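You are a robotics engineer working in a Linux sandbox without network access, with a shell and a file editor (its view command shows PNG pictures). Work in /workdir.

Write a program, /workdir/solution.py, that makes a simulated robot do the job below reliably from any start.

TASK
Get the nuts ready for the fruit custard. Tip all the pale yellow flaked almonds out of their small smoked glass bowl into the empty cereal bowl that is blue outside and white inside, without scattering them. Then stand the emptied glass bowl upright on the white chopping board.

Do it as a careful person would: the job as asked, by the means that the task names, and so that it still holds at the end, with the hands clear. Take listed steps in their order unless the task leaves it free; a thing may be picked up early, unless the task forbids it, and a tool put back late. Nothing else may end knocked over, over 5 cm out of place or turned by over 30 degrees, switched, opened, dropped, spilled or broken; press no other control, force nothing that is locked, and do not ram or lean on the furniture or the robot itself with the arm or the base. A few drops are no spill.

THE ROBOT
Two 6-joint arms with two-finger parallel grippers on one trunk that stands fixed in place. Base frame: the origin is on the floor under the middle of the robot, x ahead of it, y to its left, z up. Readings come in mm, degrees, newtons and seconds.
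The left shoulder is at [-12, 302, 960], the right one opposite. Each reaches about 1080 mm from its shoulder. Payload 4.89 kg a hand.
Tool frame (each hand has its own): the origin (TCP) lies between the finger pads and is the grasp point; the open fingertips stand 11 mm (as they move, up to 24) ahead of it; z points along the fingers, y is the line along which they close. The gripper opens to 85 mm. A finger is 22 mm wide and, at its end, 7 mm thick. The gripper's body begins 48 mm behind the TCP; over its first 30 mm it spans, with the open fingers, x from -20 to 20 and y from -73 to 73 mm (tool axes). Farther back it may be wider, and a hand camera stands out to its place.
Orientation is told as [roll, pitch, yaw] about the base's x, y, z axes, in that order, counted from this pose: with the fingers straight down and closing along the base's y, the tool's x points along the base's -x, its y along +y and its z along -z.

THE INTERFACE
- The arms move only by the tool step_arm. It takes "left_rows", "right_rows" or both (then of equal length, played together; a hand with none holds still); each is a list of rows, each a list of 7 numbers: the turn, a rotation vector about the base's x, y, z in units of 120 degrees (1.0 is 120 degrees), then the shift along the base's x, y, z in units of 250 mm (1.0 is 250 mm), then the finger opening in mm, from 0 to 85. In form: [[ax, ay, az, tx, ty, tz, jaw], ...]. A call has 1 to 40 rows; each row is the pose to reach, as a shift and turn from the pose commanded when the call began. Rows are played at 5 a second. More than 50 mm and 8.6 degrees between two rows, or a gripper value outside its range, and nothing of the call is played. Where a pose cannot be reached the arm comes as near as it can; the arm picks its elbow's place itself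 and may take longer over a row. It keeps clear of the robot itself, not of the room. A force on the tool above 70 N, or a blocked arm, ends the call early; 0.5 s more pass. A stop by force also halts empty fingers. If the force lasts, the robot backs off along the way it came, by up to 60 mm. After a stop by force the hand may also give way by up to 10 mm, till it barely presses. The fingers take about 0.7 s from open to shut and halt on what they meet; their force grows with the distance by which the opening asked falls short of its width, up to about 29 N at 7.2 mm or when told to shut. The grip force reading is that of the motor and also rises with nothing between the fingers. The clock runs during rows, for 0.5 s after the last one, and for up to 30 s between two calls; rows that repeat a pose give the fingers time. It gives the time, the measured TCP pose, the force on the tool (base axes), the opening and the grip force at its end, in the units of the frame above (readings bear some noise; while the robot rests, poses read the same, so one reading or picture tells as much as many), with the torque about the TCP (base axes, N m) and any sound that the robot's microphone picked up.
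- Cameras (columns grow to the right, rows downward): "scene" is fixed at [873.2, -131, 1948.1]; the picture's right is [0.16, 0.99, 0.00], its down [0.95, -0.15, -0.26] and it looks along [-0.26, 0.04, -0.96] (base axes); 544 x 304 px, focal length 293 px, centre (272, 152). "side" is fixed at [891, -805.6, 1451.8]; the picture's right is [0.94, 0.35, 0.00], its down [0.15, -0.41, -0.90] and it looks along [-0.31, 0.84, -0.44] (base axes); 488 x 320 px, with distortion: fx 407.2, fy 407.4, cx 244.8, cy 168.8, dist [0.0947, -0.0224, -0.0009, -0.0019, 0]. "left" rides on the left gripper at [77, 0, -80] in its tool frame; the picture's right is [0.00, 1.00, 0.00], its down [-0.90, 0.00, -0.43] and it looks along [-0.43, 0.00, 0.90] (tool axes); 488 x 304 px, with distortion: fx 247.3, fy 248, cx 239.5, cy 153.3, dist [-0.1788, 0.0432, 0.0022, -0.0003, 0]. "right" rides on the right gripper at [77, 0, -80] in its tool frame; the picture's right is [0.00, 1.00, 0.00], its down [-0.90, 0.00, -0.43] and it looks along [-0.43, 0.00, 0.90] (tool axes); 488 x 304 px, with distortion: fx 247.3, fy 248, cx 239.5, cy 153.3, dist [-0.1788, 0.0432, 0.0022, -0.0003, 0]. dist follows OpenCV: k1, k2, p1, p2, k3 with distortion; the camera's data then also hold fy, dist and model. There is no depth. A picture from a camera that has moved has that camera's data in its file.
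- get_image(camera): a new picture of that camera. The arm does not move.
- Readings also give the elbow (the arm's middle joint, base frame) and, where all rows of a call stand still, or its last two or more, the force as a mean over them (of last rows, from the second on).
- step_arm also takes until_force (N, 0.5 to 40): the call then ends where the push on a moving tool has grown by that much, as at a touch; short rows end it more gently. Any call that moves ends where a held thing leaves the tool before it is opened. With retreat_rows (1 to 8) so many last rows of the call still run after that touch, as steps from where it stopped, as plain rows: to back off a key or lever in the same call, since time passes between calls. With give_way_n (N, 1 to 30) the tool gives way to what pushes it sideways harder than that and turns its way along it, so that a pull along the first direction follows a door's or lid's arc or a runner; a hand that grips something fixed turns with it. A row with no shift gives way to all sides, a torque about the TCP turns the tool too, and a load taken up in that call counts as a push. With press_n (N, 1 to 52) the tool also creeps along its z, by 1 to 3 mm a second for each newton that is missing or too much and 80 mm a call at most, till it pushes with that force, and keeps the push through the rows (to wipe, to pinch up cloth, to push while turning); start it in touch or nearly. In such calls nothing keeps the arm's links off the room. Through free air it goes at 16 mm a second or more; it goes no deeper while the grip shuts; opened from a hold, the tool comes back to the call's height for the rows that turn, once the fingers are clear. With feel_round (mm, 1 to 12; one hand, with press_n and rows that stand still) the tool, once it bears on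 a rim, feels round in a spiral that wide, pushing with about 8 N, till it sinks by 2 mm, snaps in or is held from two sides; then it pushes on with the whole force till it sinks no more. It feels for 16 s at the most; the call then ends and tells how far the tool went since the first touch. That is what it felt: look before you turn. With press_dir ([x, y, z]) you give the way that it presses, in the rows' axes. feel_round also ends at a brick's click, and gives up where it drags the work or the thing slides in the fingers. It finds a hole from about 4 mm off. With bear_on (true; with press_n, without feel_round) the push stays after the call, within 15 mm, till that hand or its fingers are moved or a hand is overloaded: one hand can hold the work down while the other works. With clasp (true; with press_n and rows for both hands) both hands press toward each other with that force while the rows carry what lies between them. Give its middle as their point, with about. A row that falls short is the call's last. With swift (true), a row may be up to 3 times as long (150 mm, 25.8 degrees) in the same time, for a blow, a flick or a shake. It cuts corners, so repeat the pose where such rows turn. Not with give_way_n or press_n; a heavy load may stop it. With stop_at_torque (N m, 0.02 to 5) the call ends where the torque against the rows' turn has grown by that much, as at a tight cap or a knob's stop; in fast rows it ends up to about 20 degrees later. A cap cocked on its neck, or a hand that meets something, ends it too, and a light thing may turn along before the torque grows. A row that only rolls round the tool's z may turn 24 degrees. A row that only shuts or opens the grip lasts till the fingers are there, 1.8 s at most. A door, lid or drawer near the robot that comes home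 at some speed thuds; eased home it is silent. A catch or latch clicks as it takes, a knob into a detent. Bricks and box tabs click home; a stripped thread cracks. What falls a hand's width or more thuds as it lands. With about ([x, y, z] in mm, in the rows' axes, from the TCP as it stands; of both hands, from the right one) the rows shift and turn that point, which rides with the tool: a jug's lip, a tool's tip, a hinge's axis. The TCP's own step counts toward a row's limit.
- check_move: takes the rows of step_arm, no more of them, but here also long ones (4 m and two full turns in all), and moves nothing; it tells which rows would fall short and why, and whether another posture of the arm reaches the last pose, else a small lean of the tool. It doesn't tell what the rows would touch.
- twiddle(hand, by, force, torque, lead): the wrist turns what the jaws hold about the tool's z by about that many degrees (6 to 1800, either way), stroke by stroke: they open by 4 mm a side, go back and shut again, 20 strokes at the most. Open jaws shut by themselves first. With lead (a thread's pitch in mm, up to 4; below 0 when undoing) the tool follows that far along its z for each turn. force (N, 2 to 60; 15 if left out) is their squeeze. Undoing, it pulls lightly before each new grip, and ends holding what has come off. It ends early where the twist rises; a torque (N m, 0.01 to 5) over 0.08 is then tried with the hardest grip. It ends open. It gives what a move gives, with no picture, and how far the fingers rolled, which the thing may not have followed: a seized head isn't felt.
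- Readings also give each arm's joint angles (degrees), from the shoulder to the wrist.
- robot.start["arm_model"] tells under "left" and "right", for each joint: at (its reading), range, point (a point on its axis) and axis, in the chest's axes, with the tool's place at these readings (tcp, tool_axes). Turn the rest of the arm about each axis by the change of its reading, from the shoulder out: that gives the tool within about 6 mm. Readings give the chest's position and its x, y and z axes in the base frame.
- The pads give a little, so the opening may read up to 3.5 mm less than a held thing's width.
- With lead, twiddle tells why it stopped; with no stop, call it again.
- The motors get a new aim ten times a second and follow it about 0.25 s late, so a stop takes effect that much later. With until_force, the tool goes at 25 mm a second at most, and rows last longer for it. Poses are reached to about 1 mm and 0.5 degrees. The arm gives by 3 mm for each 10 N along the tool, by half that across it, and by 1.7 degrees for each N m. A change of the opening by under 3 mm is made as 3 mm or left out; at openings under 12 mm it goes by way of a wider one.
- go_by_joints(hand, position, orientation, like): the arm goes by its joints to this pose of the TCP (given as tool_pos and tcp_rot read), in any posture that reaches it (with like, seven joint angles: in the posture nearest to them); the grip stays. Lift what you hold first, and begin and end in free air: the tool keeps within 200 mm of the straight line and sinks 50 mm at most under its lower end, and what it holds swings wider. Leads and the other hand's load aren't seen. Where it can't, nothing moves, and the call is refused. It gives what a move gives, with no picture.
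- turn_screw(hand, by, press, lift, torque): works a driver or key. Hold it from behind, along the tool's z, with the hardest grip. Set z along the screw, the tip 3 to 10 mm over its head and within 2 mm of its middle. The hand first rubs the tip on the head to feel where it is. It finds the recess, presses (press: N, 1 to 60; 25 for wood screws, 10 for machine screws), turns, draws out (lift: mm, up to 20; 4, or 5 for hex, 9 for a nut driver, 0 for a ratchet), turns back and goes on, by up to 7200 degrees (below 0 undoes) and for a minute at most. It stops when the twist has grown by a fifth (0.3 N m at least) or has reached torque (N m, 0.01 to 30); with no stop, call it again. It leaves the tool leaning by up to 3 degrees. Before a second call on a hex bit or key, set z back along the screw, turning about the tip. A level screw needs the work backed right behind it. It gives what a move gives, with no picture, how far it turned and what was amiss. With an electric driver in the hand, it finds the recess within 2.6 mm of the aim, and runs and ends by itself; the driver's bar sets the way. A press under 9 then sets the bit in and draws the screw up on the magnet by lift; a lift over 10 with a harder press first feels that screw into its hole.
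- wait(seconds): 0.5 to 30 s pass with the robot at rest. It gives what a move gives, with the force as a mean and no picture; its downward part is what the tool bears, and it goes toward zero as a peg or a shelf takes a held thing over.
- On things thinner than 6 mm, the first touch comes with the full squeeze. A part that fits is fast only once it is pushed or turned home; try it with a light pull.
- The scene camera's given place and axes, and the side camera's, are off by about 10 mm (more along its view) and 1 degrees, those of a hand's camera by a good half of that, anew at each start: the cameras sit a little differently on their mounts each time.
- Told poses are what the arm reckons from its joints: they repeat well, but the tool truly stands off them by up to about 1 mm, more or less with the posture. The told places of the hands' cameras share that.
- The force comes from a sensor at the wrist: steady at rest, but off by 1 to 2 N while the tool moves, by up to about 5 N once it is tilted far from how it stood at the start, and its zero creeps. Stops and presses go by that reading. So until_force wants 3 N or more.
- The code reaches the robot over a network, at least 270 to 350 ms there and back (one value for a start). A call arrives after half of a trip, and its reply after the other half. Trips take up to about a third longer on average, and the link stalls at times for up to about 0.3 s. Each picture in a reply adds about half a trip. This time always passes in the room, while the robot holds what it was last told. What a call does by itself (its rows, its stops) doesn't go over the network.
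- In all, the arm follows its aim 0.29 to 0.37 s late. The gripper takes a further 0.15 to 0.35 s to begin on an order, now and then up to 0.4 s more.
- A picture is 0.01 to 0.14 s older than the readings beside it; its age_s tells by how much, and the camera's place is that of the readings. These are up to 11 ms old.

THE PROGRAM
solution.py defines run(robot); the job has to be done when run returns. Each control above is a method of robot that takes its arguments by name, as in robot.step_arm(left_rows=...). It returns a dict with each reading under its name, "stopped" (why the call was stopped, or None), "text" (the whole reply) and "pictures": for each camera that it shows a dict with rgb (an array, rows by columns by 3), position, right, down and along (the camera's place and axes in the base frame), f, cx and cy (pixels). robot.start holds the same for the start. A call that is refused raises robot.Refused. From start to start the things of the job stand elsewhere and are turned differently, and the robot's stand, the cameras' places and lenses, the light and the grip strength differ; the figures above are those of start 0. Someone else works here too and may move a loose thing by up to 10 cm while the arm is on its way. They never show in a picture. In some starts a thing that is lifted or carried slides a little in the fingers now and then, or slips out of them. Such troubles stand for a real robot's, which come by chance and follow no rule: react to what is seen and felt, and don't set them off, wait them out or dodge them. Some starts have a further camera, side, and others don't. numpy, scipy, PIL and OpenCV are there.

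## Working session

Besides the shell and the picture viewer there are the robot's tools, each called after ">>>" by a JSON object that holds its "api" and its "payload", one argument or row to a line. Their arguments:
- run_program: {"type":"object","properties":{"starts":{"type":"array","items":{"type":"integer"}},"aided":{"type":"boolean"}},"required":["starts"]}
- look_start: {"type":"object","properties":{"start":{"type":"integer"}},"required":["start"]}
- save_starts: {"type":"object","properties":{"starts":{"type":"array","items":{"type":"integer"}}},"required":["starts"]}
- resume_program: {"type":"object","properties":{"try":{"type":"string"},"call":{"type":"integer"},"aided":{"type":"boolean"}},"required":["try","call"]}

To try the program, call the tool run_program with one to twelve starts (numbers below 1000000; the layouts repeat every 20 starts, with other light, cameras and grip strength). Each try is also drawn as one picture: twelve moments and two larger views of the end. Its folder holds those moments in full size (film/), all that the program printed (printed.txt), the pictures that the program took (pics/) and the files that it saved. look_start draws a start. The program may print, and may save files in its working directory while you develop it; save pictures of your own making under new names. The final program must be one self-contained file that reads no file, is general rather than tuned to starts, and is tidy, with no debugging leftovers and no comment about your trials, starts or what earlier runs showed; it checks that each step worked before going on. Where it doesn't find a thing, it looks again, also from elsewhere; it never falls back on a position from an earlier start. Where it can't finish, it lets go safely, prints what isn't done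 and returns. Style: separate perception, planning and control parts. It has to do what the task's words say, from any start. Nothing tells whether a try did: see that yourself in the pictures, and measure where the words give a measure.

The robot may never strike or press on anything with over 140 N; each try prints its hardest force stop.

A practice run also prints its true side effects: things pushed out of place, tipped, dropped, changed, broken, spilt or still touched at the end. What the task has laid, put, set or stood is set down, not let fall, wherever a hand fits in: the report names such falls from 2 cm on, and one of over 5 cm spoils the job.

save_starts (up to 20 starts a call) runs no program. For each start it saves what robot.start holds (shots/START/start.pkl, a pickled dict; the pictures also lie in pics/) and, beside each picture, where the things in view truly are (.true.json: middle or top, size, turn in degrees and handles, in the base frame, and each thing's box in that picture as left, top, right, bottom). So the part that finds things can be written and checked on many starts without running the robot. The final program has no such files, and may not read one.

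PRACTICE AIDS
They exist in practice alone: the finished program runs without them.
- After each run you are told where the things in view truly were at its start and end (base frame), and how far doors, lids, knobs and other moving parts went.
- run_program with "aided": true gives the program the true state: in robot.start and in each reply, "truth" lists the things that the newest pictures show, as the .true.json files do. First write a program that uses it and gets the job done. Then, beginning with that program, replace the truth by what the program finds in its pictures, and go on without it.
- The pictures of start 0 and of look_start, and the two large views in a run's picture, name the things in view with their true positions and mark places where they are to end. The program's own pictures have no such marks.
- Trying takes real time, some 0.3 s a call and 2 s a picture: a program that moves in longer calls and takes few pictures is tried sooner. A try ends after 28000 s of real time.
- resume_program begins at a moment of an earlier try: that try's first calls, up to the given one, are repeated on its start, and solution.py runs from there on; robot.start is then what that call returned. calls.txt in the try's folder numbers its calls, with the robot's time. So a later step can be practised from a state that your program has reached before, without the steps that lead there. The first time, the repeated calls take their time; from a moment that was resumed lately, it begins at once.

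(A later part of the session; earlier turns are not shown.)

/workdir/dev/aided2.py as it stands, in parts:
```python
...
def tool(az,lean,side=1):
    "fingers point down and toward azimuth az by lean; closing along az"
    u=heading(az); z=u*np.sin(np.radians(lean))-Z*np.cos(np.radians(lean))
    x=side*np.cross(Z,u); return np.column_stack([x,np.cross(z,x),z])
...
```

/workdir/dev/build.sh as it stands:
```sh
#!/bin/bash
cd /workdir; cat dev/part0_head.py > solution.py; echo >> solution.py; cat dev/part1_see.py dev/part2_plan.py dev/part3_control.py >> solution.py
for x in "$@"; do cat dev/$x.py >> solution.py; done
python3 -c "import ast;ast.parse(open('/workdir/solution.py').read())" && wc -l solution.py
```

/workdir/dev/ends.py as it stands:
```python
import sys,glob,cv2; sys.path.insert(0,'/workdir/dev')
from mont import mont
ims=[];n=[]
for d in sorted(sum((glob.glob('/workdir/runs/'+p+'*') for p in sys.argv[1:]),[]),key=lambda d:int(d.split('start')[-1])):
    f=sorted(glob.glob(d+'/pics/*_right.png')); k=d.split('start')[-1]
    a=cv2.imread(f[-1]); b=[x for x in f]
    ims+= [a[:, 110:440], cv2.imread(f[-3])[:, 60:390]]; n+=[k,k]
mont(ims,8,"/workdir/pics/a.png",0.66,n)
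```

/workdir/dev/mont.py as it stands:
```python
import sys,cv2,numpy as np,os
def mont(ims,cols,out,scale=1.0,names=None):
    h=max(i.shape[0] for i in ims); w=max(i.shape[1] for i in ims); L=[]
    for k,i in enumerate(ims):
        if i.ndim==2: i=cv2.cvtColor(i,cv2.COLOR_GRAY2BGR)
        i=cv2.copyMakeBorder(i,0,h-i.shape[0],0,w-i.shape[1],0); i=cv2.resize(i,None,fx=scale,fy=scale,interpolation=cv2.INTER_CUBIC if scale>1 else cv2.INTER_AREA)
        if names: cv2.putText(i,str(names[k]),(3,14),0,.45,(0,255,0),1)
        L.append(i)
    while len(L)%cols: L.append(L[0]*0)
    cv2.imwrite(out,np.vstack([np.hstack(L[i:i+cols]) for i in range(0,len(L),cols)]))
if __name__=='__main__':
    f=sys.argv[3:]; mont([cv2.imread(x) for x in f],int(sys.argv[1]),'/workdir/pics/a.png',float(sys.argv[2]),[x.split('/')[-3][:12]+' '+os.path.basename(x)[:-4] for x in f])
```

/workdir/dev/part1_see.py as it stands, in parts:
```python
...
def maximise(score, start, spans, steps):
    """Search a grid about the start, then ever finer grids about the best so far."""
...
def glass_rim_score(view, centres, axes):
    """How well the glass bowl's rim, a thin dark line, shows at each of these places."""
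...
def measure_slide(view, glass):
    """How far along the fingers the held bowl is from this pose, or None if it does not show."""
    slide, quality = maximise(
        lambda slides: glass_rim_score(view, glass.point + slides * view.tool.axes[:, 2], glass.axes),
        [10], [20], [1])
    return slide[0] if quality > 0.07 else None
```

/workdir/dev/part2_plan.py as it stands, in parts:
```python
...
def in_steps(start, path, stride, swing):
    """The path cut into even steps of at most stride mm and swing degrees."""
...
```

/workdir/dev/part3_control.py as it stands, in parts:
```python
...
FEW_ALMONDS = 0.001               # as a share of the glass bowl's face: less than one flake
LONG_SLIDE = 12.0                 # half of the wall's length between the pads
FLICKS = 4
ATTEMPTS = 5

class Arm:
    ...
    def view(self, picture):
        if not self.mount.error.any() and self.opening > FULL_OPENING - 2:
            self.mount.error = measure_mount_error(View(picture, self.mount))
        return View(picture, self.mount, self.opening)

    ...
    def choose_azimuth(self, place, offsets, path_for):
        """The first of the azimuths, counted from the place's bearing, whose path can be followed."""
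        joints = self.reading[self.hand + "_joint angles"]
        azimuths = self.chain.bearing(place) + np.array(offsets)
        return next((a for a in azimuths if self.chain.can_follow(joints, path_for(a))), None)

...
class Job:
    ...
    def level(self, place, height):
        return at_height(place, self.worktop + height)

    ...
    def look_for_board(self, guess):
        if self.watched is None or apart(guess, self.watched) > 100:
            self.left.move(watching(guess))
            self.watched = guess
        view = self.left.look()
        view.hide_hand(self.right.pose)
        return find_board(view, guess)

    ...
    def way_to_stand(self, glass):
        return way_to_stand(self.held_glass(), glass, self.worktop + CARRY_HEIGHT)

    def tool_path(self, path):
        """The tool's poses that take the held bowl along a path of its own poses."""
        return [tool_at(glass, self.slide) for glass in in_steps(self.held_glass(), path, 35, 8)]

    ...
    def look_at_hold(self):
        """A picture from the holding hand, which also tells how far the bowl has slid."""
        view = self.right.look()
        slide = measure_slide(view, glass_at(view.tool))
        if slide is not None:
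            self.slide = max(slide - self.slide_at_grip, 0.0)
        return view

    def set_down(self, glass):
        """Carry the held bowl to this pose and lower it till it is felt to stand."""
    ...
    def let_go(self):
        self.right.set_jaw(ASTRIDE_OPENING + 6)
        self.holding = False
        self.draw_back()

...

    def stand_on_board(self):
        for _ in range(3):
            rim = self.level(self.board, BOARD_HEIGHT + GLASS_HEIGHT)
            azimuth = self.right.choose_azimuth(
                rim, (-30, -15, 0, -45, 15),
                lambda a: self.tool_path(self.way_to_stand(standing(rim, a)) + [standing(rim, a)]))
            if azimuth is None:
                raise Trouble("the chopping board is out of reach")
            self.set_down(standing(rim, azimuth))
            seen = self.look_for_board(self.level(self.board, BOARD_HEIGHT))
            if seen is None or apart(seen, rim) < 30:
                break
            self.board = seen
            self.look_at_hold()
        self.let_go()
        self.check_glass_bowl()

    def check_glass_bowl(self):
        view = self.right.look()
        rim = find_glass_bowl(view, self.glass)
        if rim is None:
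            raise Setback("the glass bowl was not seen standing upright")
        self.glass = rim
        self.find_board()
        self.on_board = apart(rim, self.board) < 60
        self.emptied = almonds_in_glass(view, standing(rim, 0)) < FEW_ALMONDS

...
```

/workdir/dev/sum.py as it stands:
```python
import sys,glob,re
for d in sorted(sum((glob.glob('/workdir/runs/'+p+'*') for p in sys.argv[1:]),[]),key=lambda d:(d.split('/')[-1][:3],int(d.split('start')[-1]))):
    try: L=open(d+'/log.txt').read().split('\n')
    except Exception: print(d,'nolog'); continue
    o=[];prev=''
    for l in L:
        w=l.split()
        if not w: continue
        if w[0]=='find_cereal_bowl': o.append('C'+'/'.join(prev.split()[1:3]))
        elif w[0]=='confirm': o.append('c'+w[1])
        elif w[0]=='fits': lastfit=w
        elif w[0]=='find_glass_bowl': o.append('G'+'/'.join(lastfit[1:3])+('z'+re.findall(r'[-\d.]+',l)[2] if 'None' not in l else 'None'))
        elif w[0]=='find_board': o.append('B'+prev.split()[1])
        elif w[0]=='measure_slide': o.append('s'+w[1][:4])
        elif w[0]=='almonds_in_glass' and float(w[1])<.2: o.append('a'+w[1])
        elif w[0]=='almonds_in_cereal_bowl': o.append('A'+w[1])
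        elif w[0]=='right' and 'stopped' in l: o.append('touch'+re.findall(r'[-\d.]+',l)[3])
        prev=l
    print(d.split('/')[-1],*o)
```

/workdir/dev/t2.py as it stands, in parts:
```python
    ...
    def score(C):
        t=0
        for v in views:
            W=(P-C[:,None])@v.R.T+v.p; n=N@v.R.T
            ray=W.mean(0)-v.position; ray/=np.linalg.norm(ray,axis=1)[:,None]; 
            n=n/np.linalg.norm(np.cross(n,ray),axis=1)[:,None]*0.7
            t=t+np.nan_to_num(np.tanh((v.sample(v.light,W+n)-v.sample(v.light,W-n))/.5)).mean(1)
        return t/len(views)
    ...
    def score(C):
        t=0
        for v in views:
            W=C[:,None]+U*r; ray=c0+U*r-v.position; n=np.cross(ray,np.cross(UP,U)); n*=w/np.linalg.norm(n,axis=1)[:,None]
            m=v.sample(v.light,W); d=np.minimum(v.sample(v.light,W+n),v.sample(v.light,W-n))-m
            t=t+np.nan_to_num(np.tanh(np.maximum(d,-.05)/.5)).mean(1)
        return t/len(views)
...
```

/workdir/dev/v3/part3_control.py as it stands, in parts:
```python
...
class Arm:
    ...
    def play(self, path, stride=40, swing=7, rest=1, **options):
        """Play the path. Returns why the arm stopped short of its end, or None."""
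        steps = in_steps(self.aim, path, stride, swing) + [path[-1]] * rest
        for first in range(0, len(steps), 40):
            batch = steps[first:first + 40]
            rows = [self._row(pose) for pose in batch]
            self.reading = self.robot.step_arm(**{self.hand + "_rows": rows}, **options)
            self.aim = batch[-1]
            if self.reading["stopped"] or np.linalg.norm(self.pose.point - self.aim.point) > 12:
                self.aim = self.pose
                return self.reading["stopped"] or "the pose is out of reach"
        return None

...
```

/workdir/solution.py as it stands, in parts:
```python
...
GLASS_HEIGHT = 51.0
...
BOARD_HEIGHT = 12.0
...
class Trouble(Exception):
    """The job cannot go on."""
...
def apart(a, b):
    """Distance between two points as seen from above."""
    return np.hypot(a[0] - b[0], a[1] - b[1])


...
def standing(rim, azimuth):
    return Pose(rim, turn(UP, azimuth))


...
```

>>> {"api": "run_program", "payload": {
  "starts": [2,11,5,9,13,16]
}}

```text
start 2: the program ran to its end; ended at 142 s after 56 calls; force stops 0; side effects: none; picture: runs/026_start2/film.png
truly, at the start (base frame, mm): smoked glass bowl middle [839.0, -109.0, 926.0], turned -90.0 degrees; cereal bowl middle [457.0, -213.0, 934.0], turned 160.0 degrees; chopping board top [499.0, 96.0, 912.0], turned 78.0 degrees; chopping board middle [499.0, 96.0, 906.0], turned 78.0 degrees; lid middle [838.0, 118.0, 1139.0], turned -24.0 degrees; kitchen scale tare button middle [708.0, 239.0, 919.0], slid to -0.0 (shut 0.0, open 2.0); milk bottle middle [838.0, 118.0, 1021.0], turned -24.0 degrees; teaspoon middle [718.0, -15.0, 907.0], turned -10.0 degrees
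truly, at the end (base frame, mm): smoked glass bowl middle [500.0, 97.0, 938.0], turned -90.0 degrees; cereal bowl middle [457.0, -213.0, 934.0], turned 160.0 degrees; chopping board top [499.0, 96.0, 912.0], turned 78.0 degrees; spoon middle [682.0, -365.0, 909.0], turned 85.0 degrees; fluted glass bowl middle [809.0, -344.0, 928.0], turned -90.0 degrees
truly, parts that move: kitchen scale tare button slides from 0 (shut) to 2 (open) mm: -0 at the start, -0 to -0 on the way, -0 at the end; top counter drawer slides from 0 (shut) to 475 (open) mm: 0 at the start, 0 to 0 on the way, 0 at the end
Trying again: the cereal bowl was not seen where it had stood.
Done: the almonds are in the cereal bowl and the glass bowl stands on the board.

start 11: the program ran to its end; ended at 145 s after 56 calls; force stops 0; side effects: none; picture: runs/026_start11/film.png
truly, at the start (base frame, mm): smoked glass bowl middle [839.0, -159.0, 926.0], turned -90.0 degrees; cereal bowl middle [505.0, -244.0, 934.0], turned 159.0 degrees; chopping board top [472.0, 232.0, 912.0], turned 93.0 degrees; spoon middle [682.0, -415.0, 909.0], turned 85.0 degrees; chopping board middle [472.0, 232.0, 906.0], turned 93.0 degrees
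truly, at the end (base frame, mm): smoked glass bowl middle [468.0, 244.0, 938.0], turned -82.0 degrees; cereal bowl middle [505.0, -244.0, 934.0], turned 159.0 degrees; chopping board top [472.0, 232.0, 912.0], turned 93.0 degrees; spoon middle [682.0, -415.0, 909.0], turned 85.0 degrees; fluted glass bowl middle [809.0, -394.0, 928.0], turned -90.0 degrees; chopping board middle [472.0, 232.0, 906.0], turned 93.0 degrees; saffron box lid middle [847.0, -249.0, 930.0], turned -92.0 degrees; saffron box middle [846.0, -248.0, 925.0], turned -92.0 degrees
truly, parts that move: kitchen scale tare button slides from 0 (shut) to 2 (open) mm: -0 at the start, -0 to -0 on the way, -0 at the end; top counter drawer slides from 0 (shut) to 475 (open) mm: 0 at the start, 0 to 0 on the way, 0 at the end
Trying again: the cereal bowl was not seen where it had stood.
Done: the almonds are in the cereal bowl and the glass bowl stands on the board.

start 5: the program ran to its end; ended at 142 s after 56 calls; force stops 0; side effects: none; picture: runs/026_start5/film.png
truly, at the start (base frame, mm): smoked glass bowl middle [889.0, -109.0, 926.0], turned -90.0 degrees; cereal bowl middle [545.0, -237.0, 934.0], turned -132.0 degrees; chopping board top [533.0, 242.0, 912.0], turned 100.0 degrees; chopping board middle [533.0, 242.0, 906.0], turned 100.0 degrees; kitchen scale tare button middle [758.0, 239.0, 919.0], slid to -0.0 (shut 0.0, open 2.0); lid middle [888.0, 118.0, 1139.0], turned -24.0 degrees; milk bottle middle [888.0, 118.0, 1021.0], turned -24.0 degrees
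truly, at the end (base frame, mm): smoked glass bowl middle [532.0, 247.0, 938.0], turned -80.0 degrees; cereal bowl middle [545.0, -237.0, 934.0], turned -132.0 degrees; chopping board top [533.0, 242.0, 912.0], turned 100.0 degrees; spoon middle [732.0, -365.0, 909.0], turned 85.0 degrees; fluted glass bowl middle [859.0, -344.0, 928.0], turned -90.0 degrees; chopping board middle [533.0, 242.0, 906.0], turned 100.0 degrees
truly, parts that move: kitchen scale tare button slides from 0 (shut) to 2 (open) mm: -0 at the start, -0 to -0 on the way, -0 at the end; top counter drawer slides from 0 (shut) to 475 (open) mm: 0 at the start, 0 to 0 on the way, 0 at the end
Trying again: the cereal bowl was not seen where it had stood.
Done: the almonds are in the cereal bowl and the glass bowl stands on the board.

start 9: the program ran to its end; ended at 137 s after 57 calls; force stops 0; side effects: none; picture: runs/026_start9/film.png
truly, at the start (base frame, mm): smoked glass bowl middle [939.0, -158.0, 926.0], turned -90.0 degrees; cereal bowl middle [545.0, -138.0, 934.0], turned 178.0 degrees; chopping board top [615.0, 138.0, 912.0], turned -83.0 degrees; chopping board middle [615.0, 138.0, 906.0], turned -83.0 degrees
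truly, at the end (base frame, mm): smoked glass bowl middle [606.0, 142.0, 938.0], turned -91.0 degrees; cereal bowl middle [545.0, -138.0, 934.0], turned 178.0 degrees; chopping board top [615.0, 138.0, 912.0], turned -83.0 degrees; spoon middle [782.0, -415.0, 909.0], turned 85.0 degrees; teaspoon middle [818.0, -65.0, 907.0], turned -10.0 degrees
truly, parts that move: kitchen scale tare button slides from 0 (shut) to 2 (open) mm: -0 at the start, -0 to -0 on the way, -0 at the end; top counter drawer slides from 0 (shut) to 475 (open) mm: 0 at the start, 0 to 0 on the way, 0 at the end
Trying again: the cereal bowl was not seen where it had stood.
Done: the almonds are in the cereal bowl and the glass bowl stands on the board.

start 13: the program ran to its end; ended at 144 s after 56 calls; force stops 0; side effects: none; picture: runs/026_start13/film.png
truly, at the start (base frame, mm): smoked glass bowl middle [939.0, -158.0, 926.0], turned -90.0 degrees; cereal bowl middle [633.0, -227.0, 934.0], turned 75.0 degrees; chopping board top [603.0, 159.0, 912.0], turned 77.0 degrees; chopping board middle [603.0, 159.0, 906.0], turned 77.0 degrees
truly, at the end (base frame, mm): smoked glass bowl middle [605.0, 159.0, 938.0], turned -93.0 degrees; cereal bowl middle [633.0, -227.0, 934.0], turned 75.0 degrees; chopping board top [603.0, 159.0, 912.0], turned 77.0 degrees; spoon middle [782.0, -415.0, 909.0], turned 85.0 degrees; fluted glass bowl middle [909.0, -393.0, 928.0], turned -90.0 degrees; saffron box lid middle [947.0, -249.0, 930.0], turned -92.0 degrees; saffron box middle [946.0, -248.0, 925.0], turned -92.0 degrees; apple middle [980.0, -302.0, 944.0], turned -90.0 degrees; teaspoon middle [818.0, -65.0, 907.0], turned -10.0 degrees
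truly, parts that move: top counter drawer slides from 0 (shut) to 475 (open) mm: 0 at the start, 0 to 0 on the way, 0 at the end; kitchen scale tare button slides from 0 (shut) to 2 (open) mm: -0 at the start, -0 to -0 on the way, -0 at the end
Trying again: the cereal bowl was not seen where it had stood.
Done: the almonds are in the cereal bowl and the glass bowl stands on the board.

start 16: the program ran to its end; ended at 149 s after 58 calls; force stops 0; side effects: none; picture: runs/026_start16/film.png
truly, at the start (base frame, mm): smoked glass bowl middle [889.0, -109.0, 926.0], turned -90.0 degrees; cereal bowl middle [541.0, -294.0, 934.0], turned 50.0 degrees; chopping board top [575.0, 120.0, 912.0], turned -90.0 degrees; chopping board middle [575.0, 120.0, 906.0], turned -90.0 degrees
truly, at the end (base frame, mm): smoked glass bowl middle [576.0, 115.0, 938.0], turned -96.0 degrees; cereal bowl middle [541.0, -294.0, 934.0], turned 50.0 degrees; chopping board top [575.0, 120.0, 912.0], turned -90.0 degrees; spoon middle [732.0, -365.0, 909.0], turned 85.0 degrees; fluted glass bowl middle [859.0, -344.0, 928.0], turned -90.0 degrees
truly, parts that move: top counter drawer slides from 0 (shut) to 475 (open) mm: 0 at the start, 0 to 0 on the way, 0 at the end; kitchen scale tare button slides from 0 (shut) to 2 (open) mm: -0 at the start, -0 to -0 on the way, -0 at the end
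Trying again: the cereal bowl was not seen where it had stood.
Done: the almonds are in the cereal bowl and the glass bowl stands on the board.
```

```bash
cd /workdir && python3 dev/sum.py 026; dev/build.sh trace fault3
```

```text
026_start2 B0.75/0.37 C0.80/0.69 G0.42/0.07z951. G0.36/0.07z949.1 G0.41/0.09z951. G0.42/0.10z949.9 s-2.6 s0.50 c0.10 touch950.2 C0.78/0.39 G0.37/0.10z950.2 G0.42/0.09z950.2 s-0.2 s7.25 c0.44 s6.00 a0.000 touch965.0 B0.56/0.33 s9.00 touch965.2 B0.65/0.33 a0.000 G0.65/0.05z961.9 B0.73/0.34 a0.000 C0.70/0.52 A1.000
026_start5 B0.88/0.50 C0.68/0.35 G0.55/0.09z952.1 G0.33/0.08z951.4 G0.55/0.09z952.5 G0.49/0.11z950.2 s-1.1 s-1.3 c0.06 touch947.0 C0.46/0.23 G0.52/0.08z951.4 G0.47/0.12z951.4 s-0.7 s0.00 c0.47 s-0.3 a0.000 touch960.2 B0.78/0.50 s0.25 touch960.1 B0.80/0.45 a0.000 G0.71/0.08z964.5 B0.82/0.45 a0.000 C0.57/0.17 A0.944
026_start9 B0.90/0.48 C0.80/0.18 G0.26/0.07z950.6 G0.25/0.08z951. G0.25/0.08z952.5 G0.36/0.09z950.6 s0.00 s-0.3 c0.10 touch951.0 C0.67/0.17 G0.26/0.06z950.6 G0.41/0.10z949.9 s-1.2 s-0.3 c0.47 s-0.2 a0.000 touch969.5 touch969.2 B0.66/0.36 s9.00 touch972.5 B0.76/0.42 a0.000 G0.53/0.05z962.2 B0.86/0.44 a0.000 C0.66/0.20 A1.000
026_start11 B0.81/0.41 C0.78/0.20 G0.43/0.06z951. a0.126 G0.37/0.11z951. G0.44/0.07z951.8 G0.44/0.10z949.5 s0.50 s3.37 c0.07 touch953.7 C0.84/0.17 G0.42/0.08z951.8 G0.45/0.08z950.2 s4.00 s3.12 c0.47 s2.75 a0.000 touch967.1 B0.60/0.33 s7.00 touch970.8 B0.71/0.33 a0.000 G0.61/0.08z963.4 B0.75/0.35 a0.000 C0.66/0.20 A1.000
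026_start13 B0.91/0.46 C0.72/0.47 G0.39/0.07z950.2 G0.25/0.06z948.4 G0.28/0.07z951.4 G0.38/0.10z949.9 s0.87 s1.00 c0.07 touch948.0 C0.51/0.14 G0.36/0.07z951. G0.42/0.12z950.2 s0.50 s0.25 c0.45 s-0.5 a0.000 touch965.9 B0.85/0.47 s9.00 touch974.7 B0.71/0.40 a0.000 G0.54/0.06z962.2 B0.84/0.40 a0.000 C0.54/0.41 A1.000
026_start16 B0.93/0.42 C0.86/0.32 G0.44/0.08z948.8 G0.34/0.09z946.5 G0.42/0.09z949.1 G0.45/0.12z948.8 s2.12 s6.75 c0.08 touch951.9 C0.35/0.16 C0.75/0.46 G0.39/0.09z948.4 G0.46/0.10z948. s2.50 s6.62 c0.43 s15.5 a0.000 touch976.1 B0.88/0.42 s22.1 touch976.6 B0.79/0.35 a0.000 G0.64/0.06z960.8 B0.86/0.39 a0.000 C0.76/0.45 A0.972
1026 solution.py
```

>>> {"api": "run_program", "payload": {
  "starts": [3,7,10]
}}

```text
start 3: the program ran to its end; ended at 160 s after 63 calls; force stops 0; side effects: none; picture: runs/027_start3/film.png
truly, at the start (base frame, mm): smoked glass bowl middle [889.0, -109.0, 926.0], turned -90.0 degrees; cereal bowl middle [575.0, -307.0, 934.0], turned 137.0 degrees; chopping board top [540.0, 35.0, 912.0], turned -79.0 degrees; chopping board middle [540.0, 35.0, 906.0], turned -79.0 degrees
truly, at the end (base frame, mm): smoked glass bowl middle [539.0, 32.0, 938.0], turned -95.0 degrees; cereal bowl middle [575.0, -307.0, 934.0], turned 137.0 degrees; chopping board top [540.0, 35.0, 912.0], turned -79.0 degrees; spoon middle [732.0, -365.0, 909.0], turned 85.0 degrees; fluted glass bowl middle [859.0, -344.0, 928.0], turned -90.0 degrees; fluted glass bowl middle [900.0, -475.0, 928.0], turned -83.0 degrees
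truly, parts that move: top counter drawer slides from 0 (shut) to 475 (open) mm: 0 at the start, 0 to 0 on the way, 0 at the end; kitchen scale tare button slides from 0 (shut) to 2 (open) mm: -0 at the start, -0 to -0 on the way, -0 at the end
Trying again: the glass bowl slipped out of the fingers.
Trying again: the cereal bowl was not seen where it had stood.
Done: the almonds are in the cereal bowl and the glass bowl stands on the board.

start 7: the program ran to its end; ended at 153 s after 63 calls; force stops 0; side effects: none; picture: runs/027_start7/film.png
truly, at the start (base frame, mm): smoked glass bowl middle [889.0, -109.0, 926.0], turned -90.0 degrees; cereal bowl middle [506.0, -146.0, 934.0], turned -81.0 degrees; chopping board top [575.0, 120.0, 912.0], turned -90.0 degrees
truly, at the end (base frame, mm): smoked glass bowl middle [571.0, 131.0, 938.0], turned -93.0 degrees; cereal bowl middle [506.0, -146.0, 934.0], turned -81.0 degrees; chopping board top [575.0, 120.0, 912.0], turned -90.0 degrees; spoon middle [732.0, -365.0, 909.0], turned 85.0 degrees
truly, parts that move: top counter drawer slides from 0 (shut) to 475 (open) mm: 0 at the start, 0 to 0 on the way, 0 at the end; kitchen scale tare button slides from 0 (shut) to 2 (open) mm: -0 at the start, -0 to -0 on the way, -0 at the end
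Trying again: the glass bowl slipped out of the fingers.
Trying again: the cereal bowl was not seen where it had stood.
Done: the almonds are in the cereal bowl and the glass bowl stands on the board.

start 10: the program ran to its end; ended at 157 s after 63 calls; force stops 0; side effects: none; picture: runs/027_start10/film.png
truly, at the start (base frame, mm): smoked glass bowl middle [939.0, -158.0, 926.0], turned -90.0 degrees; cereal bowl middle [641.0, -316.0, 934.0], turned -14.0 degrees; chopping board top [583.0, 223.0, 912.0], turned 79.0 degrees
truly, at the end (base frame, mm): smoked glass bowl middle [580.0, 231.0, 938.0], turned -82.0 degrees; cereal bowl middle [641.0, -316.0, 934.0], turned -14.0 degrees; chopping board top [583.0, 223.0, 912.0], turned 79.0 degrees; spoon middle [782.0, -415.0, 909.0], turned 85.0 degrees; fluted glass bowl middle [909.0, -393.0, 928.0], turned -90.0 degrees; fluted glass bowl middle [950.0, -525.0, 928.0], turned -83.0 degrees; saffron box lid middle [947.0, -249.0, 930.0], turned -92.0 degrees; apple middle [980.0, -302.0, 944.0], turned -90.0 degrees
truly, parts that move: top counter drawer slides from 0 (shut) to 475 (open) mm: 0 at the start, 0 to 0 on the way, 0 at the end; kitchen scale tare button slides from 0 (shut) to 2 (open) mm: -0 at the start, -0 to -0 on the way, -0 at the end
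Trying again: the glass bowl slipped out of the fingers.
Trying again: the cereal bowl was not seen where it had stood.
Done: the almonds are in the cereal bowl and the glass bowl stands on the board.
```

```bash
cd /workdir && python3 - <<'E'
p='dev/part3_control.py'; s=open(p).read()
old=s[s.index("    def stand_on_board(self):"):s.index("    def check_glass_bowl(self):")]
new='''    def stand_on_board(self):
        """Set the bowl down, and shift it if the board is then seen to lie elsewhere.

        A bowl that the board bears well is not lifted again by a hold that has become short.
        """
        for _ in range(3):
            rim = self.level(self.board, BOARD_HEIGHT + GLASS_HEIGHT)
            azimuth = self.right.choose_azimuth(
                rim, (-30, -15, 0, -45, 15),
                lambda a: self.tool_path(self.way_to_stand(standing(rim, a)) + [standing(rim, a)]))
            if azimuth is None:
                raise Trouble("the chopping board is out of reach")
            self.set_down(standing(rim, azimuth))
            seen = self.look_for_board(self.level(self.board, BOARD_HEIGHT))
            if seen is None or apart(seen, rim) < WELL_ON_BOARD / 2:
                break
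            self.board = seen
            self.look_at_hold()
            if self.slide > LONG_SLIDE and apart(seen, rim) < WELL_ON_BOARD:
                break
        self.let_go()
        self.check_glass_bowl()

'''
s=s.replace(old,new)
s=s.replace("self.on_board = apart(rim, self.board) < 60","self.on_board = apart(rim, self.board) < WELL_ON_BOARD")
s=s.replace("FLICKS = 4\n","WELL_ON_BOARD = 60.0              # from the board's middle, however it is turned\nFLICKS = 4\n")
open(p,'w').write(s)
E
dev/build.sh; awk 'length>100{print FILENAME":"FNR": "length": "$0}' solution.py; python3 -m pyflakes solution.py 2>&1 | head; python3 - <<'E'
import re,ast
s=open('/workdir/solution.py').read()
t=ast.parse(s)
names=set()
for n in ast.walk(t):
    if isinstance(n,(ast.FunctionDef,ast.ClassDef)): names.add(n.name)
for n in t.body:
    if isinstance(n,ast.Assign):
        for x in ast.walk(n.targets[0]):
            if isinstance(x,ast.Name): names.add(x.id)
for n in sorted(names):
    c=len(re.findall(r'\b'+n+r'\b',s))
    if c<2: print('unused',n)
attrs=set(re.findall(r'self\.(\w+)',s))
for a in sorted(attrs):
    if len(re.findall(r'\.'+a+r'\b',s))<2 and a not in names: print('attr once',a)
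E
```

```text
986 solution.py
solution.py:428: 102:         lambda slides: glass_rim_score(view, glass.point + slides * view.tool.axes[:, 2], glass.axes),
solution.py:569: 104:             step = np.degrees(np.linalg.solve(jacobian @ jacobian.T + 10 * np.eye(6), jacobian @ error))
solution.py:622: 102:         """The first of the azimuths, counted from the place's bearing, whose path can be followed."""
solution.py:629: 101:         return self.play_rows(in_steps(self.aim, path, stride, swing) + [path[-1]] * rest, **options)
solution.py:671: 101:         self.glass = self.cereal = self.board = None     # middles of the rims and of the board's top
solution.py:900: 101:         """Tip the glass bowl a little and see that the cereal bowl is below. Returns the azimuth."""
python3.13: No module named pyflakes
unused run
```

```bash
cd /workdir && python3 - <<'E'
def rep(p,a,b):
    s=open(p).read(); assert a in s,a; open(p,'w').write(s.replace(a,b))
rep('dev/part1_see.py','''    slide, quality = maximise(
        lambda slides: glass_rim_score(view, glass.point + slides * view.tool.axes[:, 2], glass.axes),
        [10], [20], [1])
''','''    def score(slides):
        return glass_rim_score(view, glass.point + slides * view.tool.axes[:, 2], glass.axes)

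    slide, quality = maximise(score, [10], [20], [1])
''')
rep('dev/part2_plan.py','''            step = np.degrees(np.linalg.solve(jacobian @ jacobian.T + 10 * np.eye(6), jacobian @ error))
''','''            damped = jacobian @ jacobian.T + 10 * np.eye(6)
            step = np.degrees(np.linalg.solve(damped, jacobian @ error))
''')
rep('dev/part3_control.py','''"""The first of the azimuths, counted from the place's bearing, whose path can be followed."""''','''"""The first azimuth, counted from the place's bearing, whose path can be followed."""''')
rep('dev/part3_control.py','''        return self.play_rows(in_steps(self.aim, path, stride, swing) + [path[-1]] * rest, **options)

    def play_rows(self, steps, **options):
''','''        steps = in_steps(self.aim, path, stride, swing) + [path[-1]] * rest
        return self.play_rows(steps, **options)

    def play_rows(self, steps, **options):
''')
rep('dev/part3_control.py',"# middles of the rims and of the board's top","# middles of the rims and the board's top")
rep('dev/part3_control.py','''"""Tip the glass bowl a little and see that the cereal bowl is below. Returns the azimuth."""''','''"""Tip the glass bowl a little and look for the cereal bowl below. Returns the azimuth."""''')
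rep('dev/part3_control.py',"# half of the wall's length between the pads","# leaves only half of the hold on the wall")
E
dev/build.sh; awk 'length>100{print FILENAME":"FNR": "length}' solution.py; grep -n "open(\|import\|print(" solution.py; mkdir -p dev/v5; cp dev/part*.py solution.py dev/v5/; md5sum solution.py
```

```text
989 solution.py
6:import itertools
7:from collections import namedtuple
9:import cv2
10:import numpy as np
11:from scipy.spatial.transform import Rotation
691:                print(f"Trying again: {setback}.")
977:            print(f"Could not clear the hand: {trouble}.")
985:        print(f"Stopped: {trouble}.")
988:    print("Not done: " + "; ".join(undone) + "." if undone else
b2f16e8bd712c57dba33262e9e0bee66  solution.py
```

>>> {"api": "run_program", "payload": {
  "starts": [82,83,84,85,86,87,88,89,90,91,92,93]
}}

```text
start 82: the program ran to its end; ended at 87 s after 28 calls; force stops 0; side effects: none; picture: runs/028_start82/film.png
truly, at the start (base frame, mm): smoked glass bowl middle [839.0, -109.0, 926.0], turned -90.0 degrees; cereal bowl middle [457.0, -213.0, 934.0], turned 160.0 degrees; chopping board top [499.0, 96.0, 912.0], turned 78.0 degrees; chopping board middle [499.0, 96.0, 906.0], turned 78.0 degrees; spoon middle [682.0, -365.0, 909.0], turned 85.0 degrees
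truly, at the end (base frame, mm): smoked glass bowl middle [500.0, 89.0, 938.0], turned -88.0 degrees; cereal bowl middle [457.0, -213.0, 934.0], turned 160.0 degrees; chopping board top [499.0, 96.0, 912.0], turned 78.0 degrees; spoon middle [682.0, -365.0, 909.0], turned 85.0 degrees; fluted glass bowl middle [809.0, -344.0, 928.0], turned -90.0 degrees
truly, parts that move: top counter drawer slides from 0 (shut) to 475 (open) mm: 0 at the start, 0 to 0 on the way, 0 at the end; kitchen scale tare button slides from 0 (shut) to 2 (open) mm: -0 at the start, -0 to -0 on the way, -0 at the end
Done: the almonds are in the cereal bowl and the glass bowl stands on the board.

start 83: the program ran to its end; ended at 88 s after 28 calls; force stops 0; side effects: none; picture: runs/028_start83/film.png
truly, at the start (base frame, mm): smoked glass bowl middle [889.0, -109.0, 926.0], turned -90.0 degrees; cereal bowl middle [575.0, -307.0, 934.0], turned 137.0 degrees; chopping board top [540.0, 35.0, 912.0], turned -79.0 degrees; chopping board middle [540.0, 35.0, 906.0], turned -79.0 degrees
truly, at the end (base frame, mm): smoked glass bowl middle [537.0, 40.0, 938.0], turned -92.0 degrees; cereal bowl middle [575.0, -307.0, 934.0], turned 137.0 degrees; chopping board top [540.0, 35.0, 912.0], turned -79.0 degrees; spoon middle [732.0, -365.0, 909.0], turned 85.0 degrees; fluted glass bowl middle [859.0, -344.0, 928.0], turned -90.0 degrees; fluted glass bowl middle [900.0, -475.0, 928.0], turned -83.0 degrees
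truly, parts that move: top counter drawer slides from 0 (shut) to 475 (open) mm: 0 at the start, 0 to 0 on the way, 0 at the end; kitchen scale tare button slides from 0 (shut) to 2 (open) mm: -0 at the start, -0 to -0 on the way, -0 at the end
Done: the almonds are in the cereal bowl and the glass bowl stands on the board.

start 84: the program ran to its end; ended at 91 s after 29 calls; force stops 0; side effects: none; picture: runs/028_start84/film.png
truly, at the start (base frame, mm): smoked glass bowl middle [889.0, -158.0, 926.0], turned -90.0 degrees; cereal bowl middle [589.0, -342.0, 934.0], turned -6.0 degrees; chopping board top [562.0, 186.0, 912.0], turned -70.0 degrees; chopping board middle [562.0, 186.0, 906.0], turned -70.0 degrees; spoon middle [732.0, -415.0, 909.0], turned 85.0 degrees
truly, at the end (base frame, mm): smoked glass bowl middle [566.0, 188.0, 938.0], turned -93.0 degrees; cereal bowl middle [589.0, -342.0, 934.0], turned -6.0 degrees; chopping board top [562.0, 186.0, 912.0], turned -70.0 degrees; spoon middle [732.0, -415.0, 909.0], turned 85.0 degrees; fluted glass bowl middle [859.0, -393.0, 928.0], turned -90.0 degrees; fluted glass bowl middle [900.0, -525.0, 928.0], turned -83.0 degrees
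truly, parts that move: top counter drawer slides from 0 (shut) to 475 (open) mm: 0 at the start, 0 to 0 on the way, 0 at the end; kitchen scale tare button slides from 0 (shut) to 2 (open) mm: -0 at the start, -0 to -0 on the way, -0 at the end
Done: the almonds are in the cereal bowl and the glass bowl stands on the board.

start 85: the program ran to its end; ended at 145 s after 51 calls; force stops 0; side effects: none; picture: runs/028_start85/film.png
truly, at the start (base frame, mm): smoked glass bowl middle [889.0, -109.0, 926.0], turned -90.0 degrees; cereal bowl middle [545.0, -237.0, 934.0], turned -132.0 degrees; chopping board top [533.0, 242.0, 912.0], turned 100.0 degrees; chopping board middle [533.0, 242.0, 906.0], turned 100.0 degrees; kitchen scale tare button middle [758.0, 239.0, 919.0], slid to -0.0 (shut 0.0, open 2.0); lid middle [888.0, 118.0, 1139.0], turned -24.0 degrees; milk bottle middle [888.0, 118.0, 1021.0], turned -24.0 degrees
truly, at the end (base frame, mm): smoked glass bowl middle [537.0, 236.0, 938.0], turned -127.0 degrees; cereal bowl middle [545.0, -237.0, 934.0], turned -132.0 degrees; chopping board top [533.0, 242.0, 912.0], turned 100.0 degrees; spoon middle [732.0, -365.0, 909.0], turned 85.0 degrees; fluted glass bowl middle [859.0, -344.0, 928.0], turned -90.0 degrees; chopping board middle [533.0, 242.0, 906.0], turned 100.0 degrees
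truly, parts that move: kitchen scale tare button slides from 0 (shut) to 2 (open) mm: -0 at the start, -0 to -0 on the way, -0 at the end; top counter drawer slides from 0 (shut) to 475 (open) mm: 0 at the start, 0 to 0 on the way, 0 at the end
Done: the almonds are in the cereal bowl and the glass bowl stands on the board.

start 86: the program ran to its end; ended at 89 s after 28 calls; force stops 0; side effects: none; picture: runs/028_start86/film.png
truly, at the start (base frame, mm): smoked glass bowl middle [839.0, -58.0, 926.0], turned -90.0 degrees; cereal bowl middle [494.0, -102.0, 934.0], turned -167.0 degrees; chopping board top [525.0, 170.0, 912.0], turned -90.0 degrees
truly, at the end (base frame, mm): smoked glass bowl middle [528.0, 164.0, 938.0], turned -89.0 degrees; cereal bowl middle [494.0, -102.0, 934.0], turned -167.0 degrees; chopping board top [525.0, 170.0, 912.0], turned -90.0 degrees; spoon middle [682.0, -315.0, 909.0], turned 85.0 degrees; fluted glass bowl middle [809.0, -293.0, 928.0], turned -90.0 degrees; saffron box lid middle [847.0, -149.0, 930.0], turned -92.0 degrees; teaspoon middle [718.0, 35.0, 907.0], turned -10.0 degrees; saffron box middle [846.0, -148.0, 925.0], turned -92.0 degrees; apple middle [880.0, -202.0, 944.0], turned -90.0 degrees
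truly, parts that move: top counter drawer slides from 0 (shut) to 475 (open) mm: 0 at the start, 0 to 0 on the way, 0 at the end; kitchen scale tare button slides from 0 (shut) to 2 (open) mm: -0 at the start, -0 to -0 on the way, -0 at the end
Done: the almonds are in the cereal bowl and the glass bowl stands on the board.

start 87: the program ran to its end; ended at 88 s after 28 calls; force stops 0; side effects: none; picture: runs/028_start87/film.png
truly, at the start (base frame, mm): smoked glass bowl middle [889.0, -109.0, 926.0], turned -90.0 degrees; cereal bowl middle [506.0, -146.0, 934.0], turned -81.0 degrees; chopping board top [575.0, 120.0, 912.0], turned -90.0 degrees; chopping board middle [575.0, 120.0, 906.0], turned -90.0 degrees; lid middle [888.0, 118.0, 1139.0], turned -24.0 degrees; kitchen scale tare button middle [758.0, 239.0, 919.0], slid to -0.0 (shut 0.0, open 2.0)
truly, at the end (base frame, mm): smoked glass bowl middle [567.0, 125.0, 938.0], turned -93.0 degrees; cereal bowl middle [506.0, -146.0, 934.0], turned -81.0 degrees; chopping board top [575.0, 120.0, 912.0], turned -90.0 degrees; spoon middle [732.0, -365.0, 909.0], turned 85.0 degrees
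truly, parts that move: kitchen scale tare button slides from 0 (shut) to 2 (open) mm: -0 at the start, -0 to -0 on the way, -0 at the end; top counter drawer slides from 0 (shut) to 475 (open) mm: 0 at the start, 0 to 0 on the way, 0 at the end
Done: the almonds are in the cereal bowl and the glass bowl stands on the board.

start 88: the program ran to its end; ended at 87 s after 28 calls; force stops 0; side effects: none; picture: runs/028_start88/film.png
truly, at the start (base frame, mm): smoked glass bowl middle [889.0, -108.0, 926.0], turned -90.0 degrees; cereal bowl middle [540.0, -134.0, 934.0], turned -83.0 degrees; chopping board top [537.0, 215.0, 912.0], turned -86.0 degrees; chopping board middle [537.0, 215.0, 906.0], turned -86.0 degrees; kitchen scale tare button middle [758.0, 239.0, 919.0], slid to -0.0 (shut 0.0, open 2.0); lid middle [888.0, 118.0, 1139.0], turned -24.0 degrees
truly, at the end (base frame, mm): smoked glass bowl middle [540.0, 212.0, 938.0], turned -87.0 degrees; cereal bowl middle [540.0, -134.0, 934.0], turned -83.0 degrees; chopping board top [537.0, 215.0, 912.0], turned -86.0 degrees; spoon middle [732.0, -365.0, 909.0], turned 85.0 degrees; teaspoon middle [768.0, -15.0, 907.0], turned -10.0 degrees; fluted glass bowl middle [859.0, -343.0, 928.0], turned -90.0 degrees; saffron box lid middle [897.0, -199.0, 930.0], turned -92.0 degrees; saffron box middle [896.0, -198.0, 925.0], turned -92.0 degrees; chopping board middle [537.0, 215.0, 906.0], turned -86.0 degrees
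truly, parts that move: kitchen scale tare button slides from 0 (shut) to 2 (open) mm: -0 at the start, -0 to -0 on the way, -0 at the end; top counter drawer slides from 0 (shut) to 475 (open) mm: 0 at the start, 0 to 0 on the way, 0 at the end
Done: the almonds are in the cereal bowl and the glass bowl stands on the board.

start 89: the program ran to its end; ended at 88 s after 28 calls; force stops 0; side effects: none; picture: runs/028_start89/film.png
truly, at the start (base frame, mm): smoked glass bowl middle [939.0, -158.0, 926.0], turned -90.0 degrees; cereal bowl middle [545.0, -138.0, 934.0], turned 178.0 degrees; chopping board top [615.0, 138.0, 912.0], turned -83.0 degrees
truly, at the end (base frame, mm): smoked glass bowl middle [613.0, 144.0, 938.0], turned -87.0 degrees; cereal bowl middle [545.0, -138.0, 934.0], turned 178.0 degrees; chopping board top [615.0, 138.0, 912.0], turned -83.0 degrees; spoon middle [782.0, -415.0, 909.0], turned 85.0 degrees; teaspoon middle [818.0, -65.0, 907.0], turned -10.0 degrees
truly, parts that move: kitchen scale tare button slides from 0 (shut) to 2 (open) mm: -0 at the start, -0 to -0 on the way, -0 at the end; top counter drawer slides from 0 (shut) to 475 (open) mm: 0 at the start, 0 to 0 on the way, 0 at the end
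Done: the almonds are in the cereal bowl and the glass bowl stands on the board.

start 90: the program ran to its end; ended at 92 s after 28 calls; force stops 0; side effects: none; picture: runs/028_start90/film.png
truly, at the start (base frame, mm): smoked glass bowl middle [939.0, -158.0, 926.0], turned -90.0 degrees; cereal bowl middle [641.0, -316.0, 934.0], turned -14.0 degrees; chopping board top [583.0, 223.0, 912.0], turned 79.0 degrees; chopping board middle [583.0, 223.0, 906.0], turned 79.0 degrees
truly, at the end (base frame, mm): smoked glass bowl middle [582.0, 227.0, 938.0], turned -81.0 degrees; cereal bowl middle [641.0, -316.0, 934.0], turned -14.0 degrees; chopping board top [583.0, 223.0, 912.0], turned 79.0 degrees; spoon middle [782.0, -415.0, 909.0], turned 85.0 degrees; fluted glass bowl middle [909.0, -393.0, 928.0], turned -90.0 degrees; fluted glass bowl middle [950.0, -525.0, 928.0], turned -83.0 degrees; saffron box lid middle [947.0, -249.0, 930.0], turned -92.0 degrees; apple middle [980.0, -302.0, 944.0], turned -90.0 degrees
truly, parts that move: kitchen scale tare button slides from 0 (shut) to 2 (open) mm: -0 at the start, -0 to -0 on the way, -0 at the end
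Done: the almonds are in the cereal bowl and the glass bowl stands on the board.

start 91: the program ran to its end; ended at 90 s after 28 calls; force stops 0; side effects: none; picture: runs/028_start91/film.png
truly, at the start (base frame, mm): smoked glass bowl middle [839.0, -158.0, 926.0], turned -90.0 degrees; cereal bowl middle [505.0, -244.0, 934.0], turned 159.0 degrees; chopping board top [472.0, 232.0, 912.0], turned 93.0 degrees; chopping board middle [472.0, 232.0, 906.0], turned 93.0 degrees
truly, at the end (base frame, mm): smoked glass bowl middle [466.0, 227.0, 938.0], turned -76.0 degrees; cereal bowl middle [505.0, -244.0, 934.0], turned 159.0 degrees; chopping board top [472.0, 232.0, 912.0], turned 93.0 degrees; spoon middle [682.0, -415.0, 909.0], turned 85.0 degrees; fluted glass bowl middle [809.0, -393.0, 928.0], turned -90.0 degrees; chopping board middle [472.0, 232.0, 906.0], turned 93.0 degrees; saffron box lid middle [847.0, -249.0, 930.0], turned -92.0 degrees; saffron box middle [846.0, -248.0, 925.0], turned -92.0 degrees
truly, parts that move: top counter drawer slides from 0 (shut) to 475 (open) mm: 0 at the start, 0 to 0 on the way, 0 at the end; kitchen scale tare button slides from 0 (shut) to 2 (open) mm: -0 at the start, -0 to -0 on the way, -0 at the end
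Done: the almonds are in the cereal bowl and the glass bowl stands on the board.

start 92: the program ran to its end; ended at 93 s after 28 calls; force stops 0; side effects: none; picture: runs/028_start92/film.png
truly, at the start (base frame, mm): smoked glass bowl middle [889.0, -158.0, 926.0], turned -90.0 degrees; cereal bowl middle [585.0, -387.0, 934.0], turned 68.0 degrees; chopping board top [528.0, 82.0, 912.0], turned 96.0 degrees; chopping board middle [528.0, 82.0, 906.0], turned 96.0 degrees
truly, at the end (base frame, mm): smoked glass bowl middle [527.0, 89.0, 938.0], turned -87.0 degrees; cereal bowl middle [585.0, -387.0, 934.0], turned 68.0 degrees; chopping board top [528.0, 82.0, 912.0], turned 96.0 degrees; spoon middle [732.0, -415.0, 909.0], turned 85.0 degrees; fluted glass bowl middle [859.0, -393.0, 928.0], turned -90.0 degrees; whisk middle [775.0, -680.0, 927.0], turned 86.0 degrees; fluted glass bowl middle [900.0, -525.0, 928.0], turned -83.0 degrees
truly, parts that move: top counter drawer slides from 0 (shut) to 475 (open) mm: 0 at the start, 0 to 0 on the way, 0 at the end; kitchen scale tare button slides from 0 (shut) to 2 (open) mm: -0 at the start, -0 to -0 on the way, -0 at the end
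Done: the almonds are in the cereal bowl and the glass bowl stands on the board.

start 93: the program ran to its end; ended at 89 s after 28 calls; force stops 0; side effects: none; picture: runs/028_start93/film.png
truly, at the start (base frame, mm): smoked glass bowl middle [939.0, -159.0, 926.0], turned -90.0 degrees; cereal bowl middle [633.0, -227.0, 934.0], turned 75.0 degrees; chopping board top [603.0, 159.0, 912.0], turned 77.0 degrees; chopping board middle [603.0, 159.0, 906.0], turned 77.0 degrees
truly, at the end (base frame, mm): smoked glass bowl middle [598.0, 166.0, 938.0], turned -89.0 degrees; cereal bowl middle [633.0, -227.0, 934.0], turned 75.0 degrees; chopping board top [603.0, 159.0, 912.0], turned 77.0 degrees; spoon middle [782.0, -415.0, 909.0], turned 85.0 degrees; fluted glass bowl middle [909.0, -394.0, 928.0], turned -90.0 degrees; saffron box lid middle [947.0, -249.0, 930.0], turned -92.0 degrees; saffron box middle [946.0, -248.0, 925.0], turned -92.0 degrees; apple middle [980.0, -303.0, 944.0], turned -90.0 degrees; teaspoon middle [818.0, -65.0, 907.0], turned -10.0 degrees; grape middle [985.0, -234.0, 933.0], turned -90.0 degrees; grape middle [1009.0, -252.0, 958.0], turned -90.0 degrees
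truly, parts that move: top counter drawer slides from 0 (shut) to 475 (open) mm: 0 at the start, 0 to 0 on the way, 0 at the end; kitchen scale tare button slides from 0 (shut) to 2 (open) mm: -0 at the start, -0 to -0 on the way, -0 at the end
Done: the almonds are in the cereal bowl and the glass bowl stands on the board.
```

```bash
cd /workdir && python3 dev/ends.py 028; cat runs/028_start85/calls.txt | cut -c1-110; python3 - <<'E'
import sys,glob,cv2; sys.path.insert(0,'/workdir/dev')
from mont import mont
f=sorted(glob.glob('/workdir/runs/028_start85/pics/*_right.png'))
print(len(f))
f=f[6:]
mont([cv2.imread(x) for x in f],4,'/workdir/pics/b.png',0.9,[x.split('/')[-1] for x in f])
E
```

```text
1 20.9 s step_arm
2 21.2 s get_image
3 28.8 s step_arm
4 29.1 s get_image
5 32.9 s step_arm
6 33.2 s get_image
7 35.9 s step_arm
8 36.2 s get_image
9 38.7 s step_arm
10 39.0 s get_image
11 40.8 s step_arm
12 43.5 s step_arm
13 45.6 s step_arm
14 46.0 s get_image
15 51.1 s step_arm
16 51.5 s get_image
17 60.6 s step_arm
18 60.9 s get_image
19 63.8 s step_arm
20 64.1 s get_image
21 67.0 s step_arm
22 67.3 s get_image
23 75.1 s step_arm
24 76.7 s step_arm
25 77.0 s get_image
26 82.6 s step_arm
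27 84.8 s step_arm
28 85.2 s get_image
29 86.1 s get_image
30 91.4 s step_arm
31 91.9 s get_image
32 94.4 s step_arm
33 94.7 s get_image
34 96.7 s step_arm
35 99.4 s step_arm
36 101.7 s step_arm
37 102.0 s get_image
38 107.8 s step_arm
39 108.1 s get_image
40 117.2 s step_arm
41 117.5 s get_image
42 124.5 s step_arm
43 126.2 s step_arm
44 126.5 s get_image
45 131.7 s step_arm
46 134.3 s step_arm
47 134.6 s get_image
48 135.5 s get_image
49 142.9 s step_arm
50 143.3 s get_image
51 144.3 s get_image
19
```

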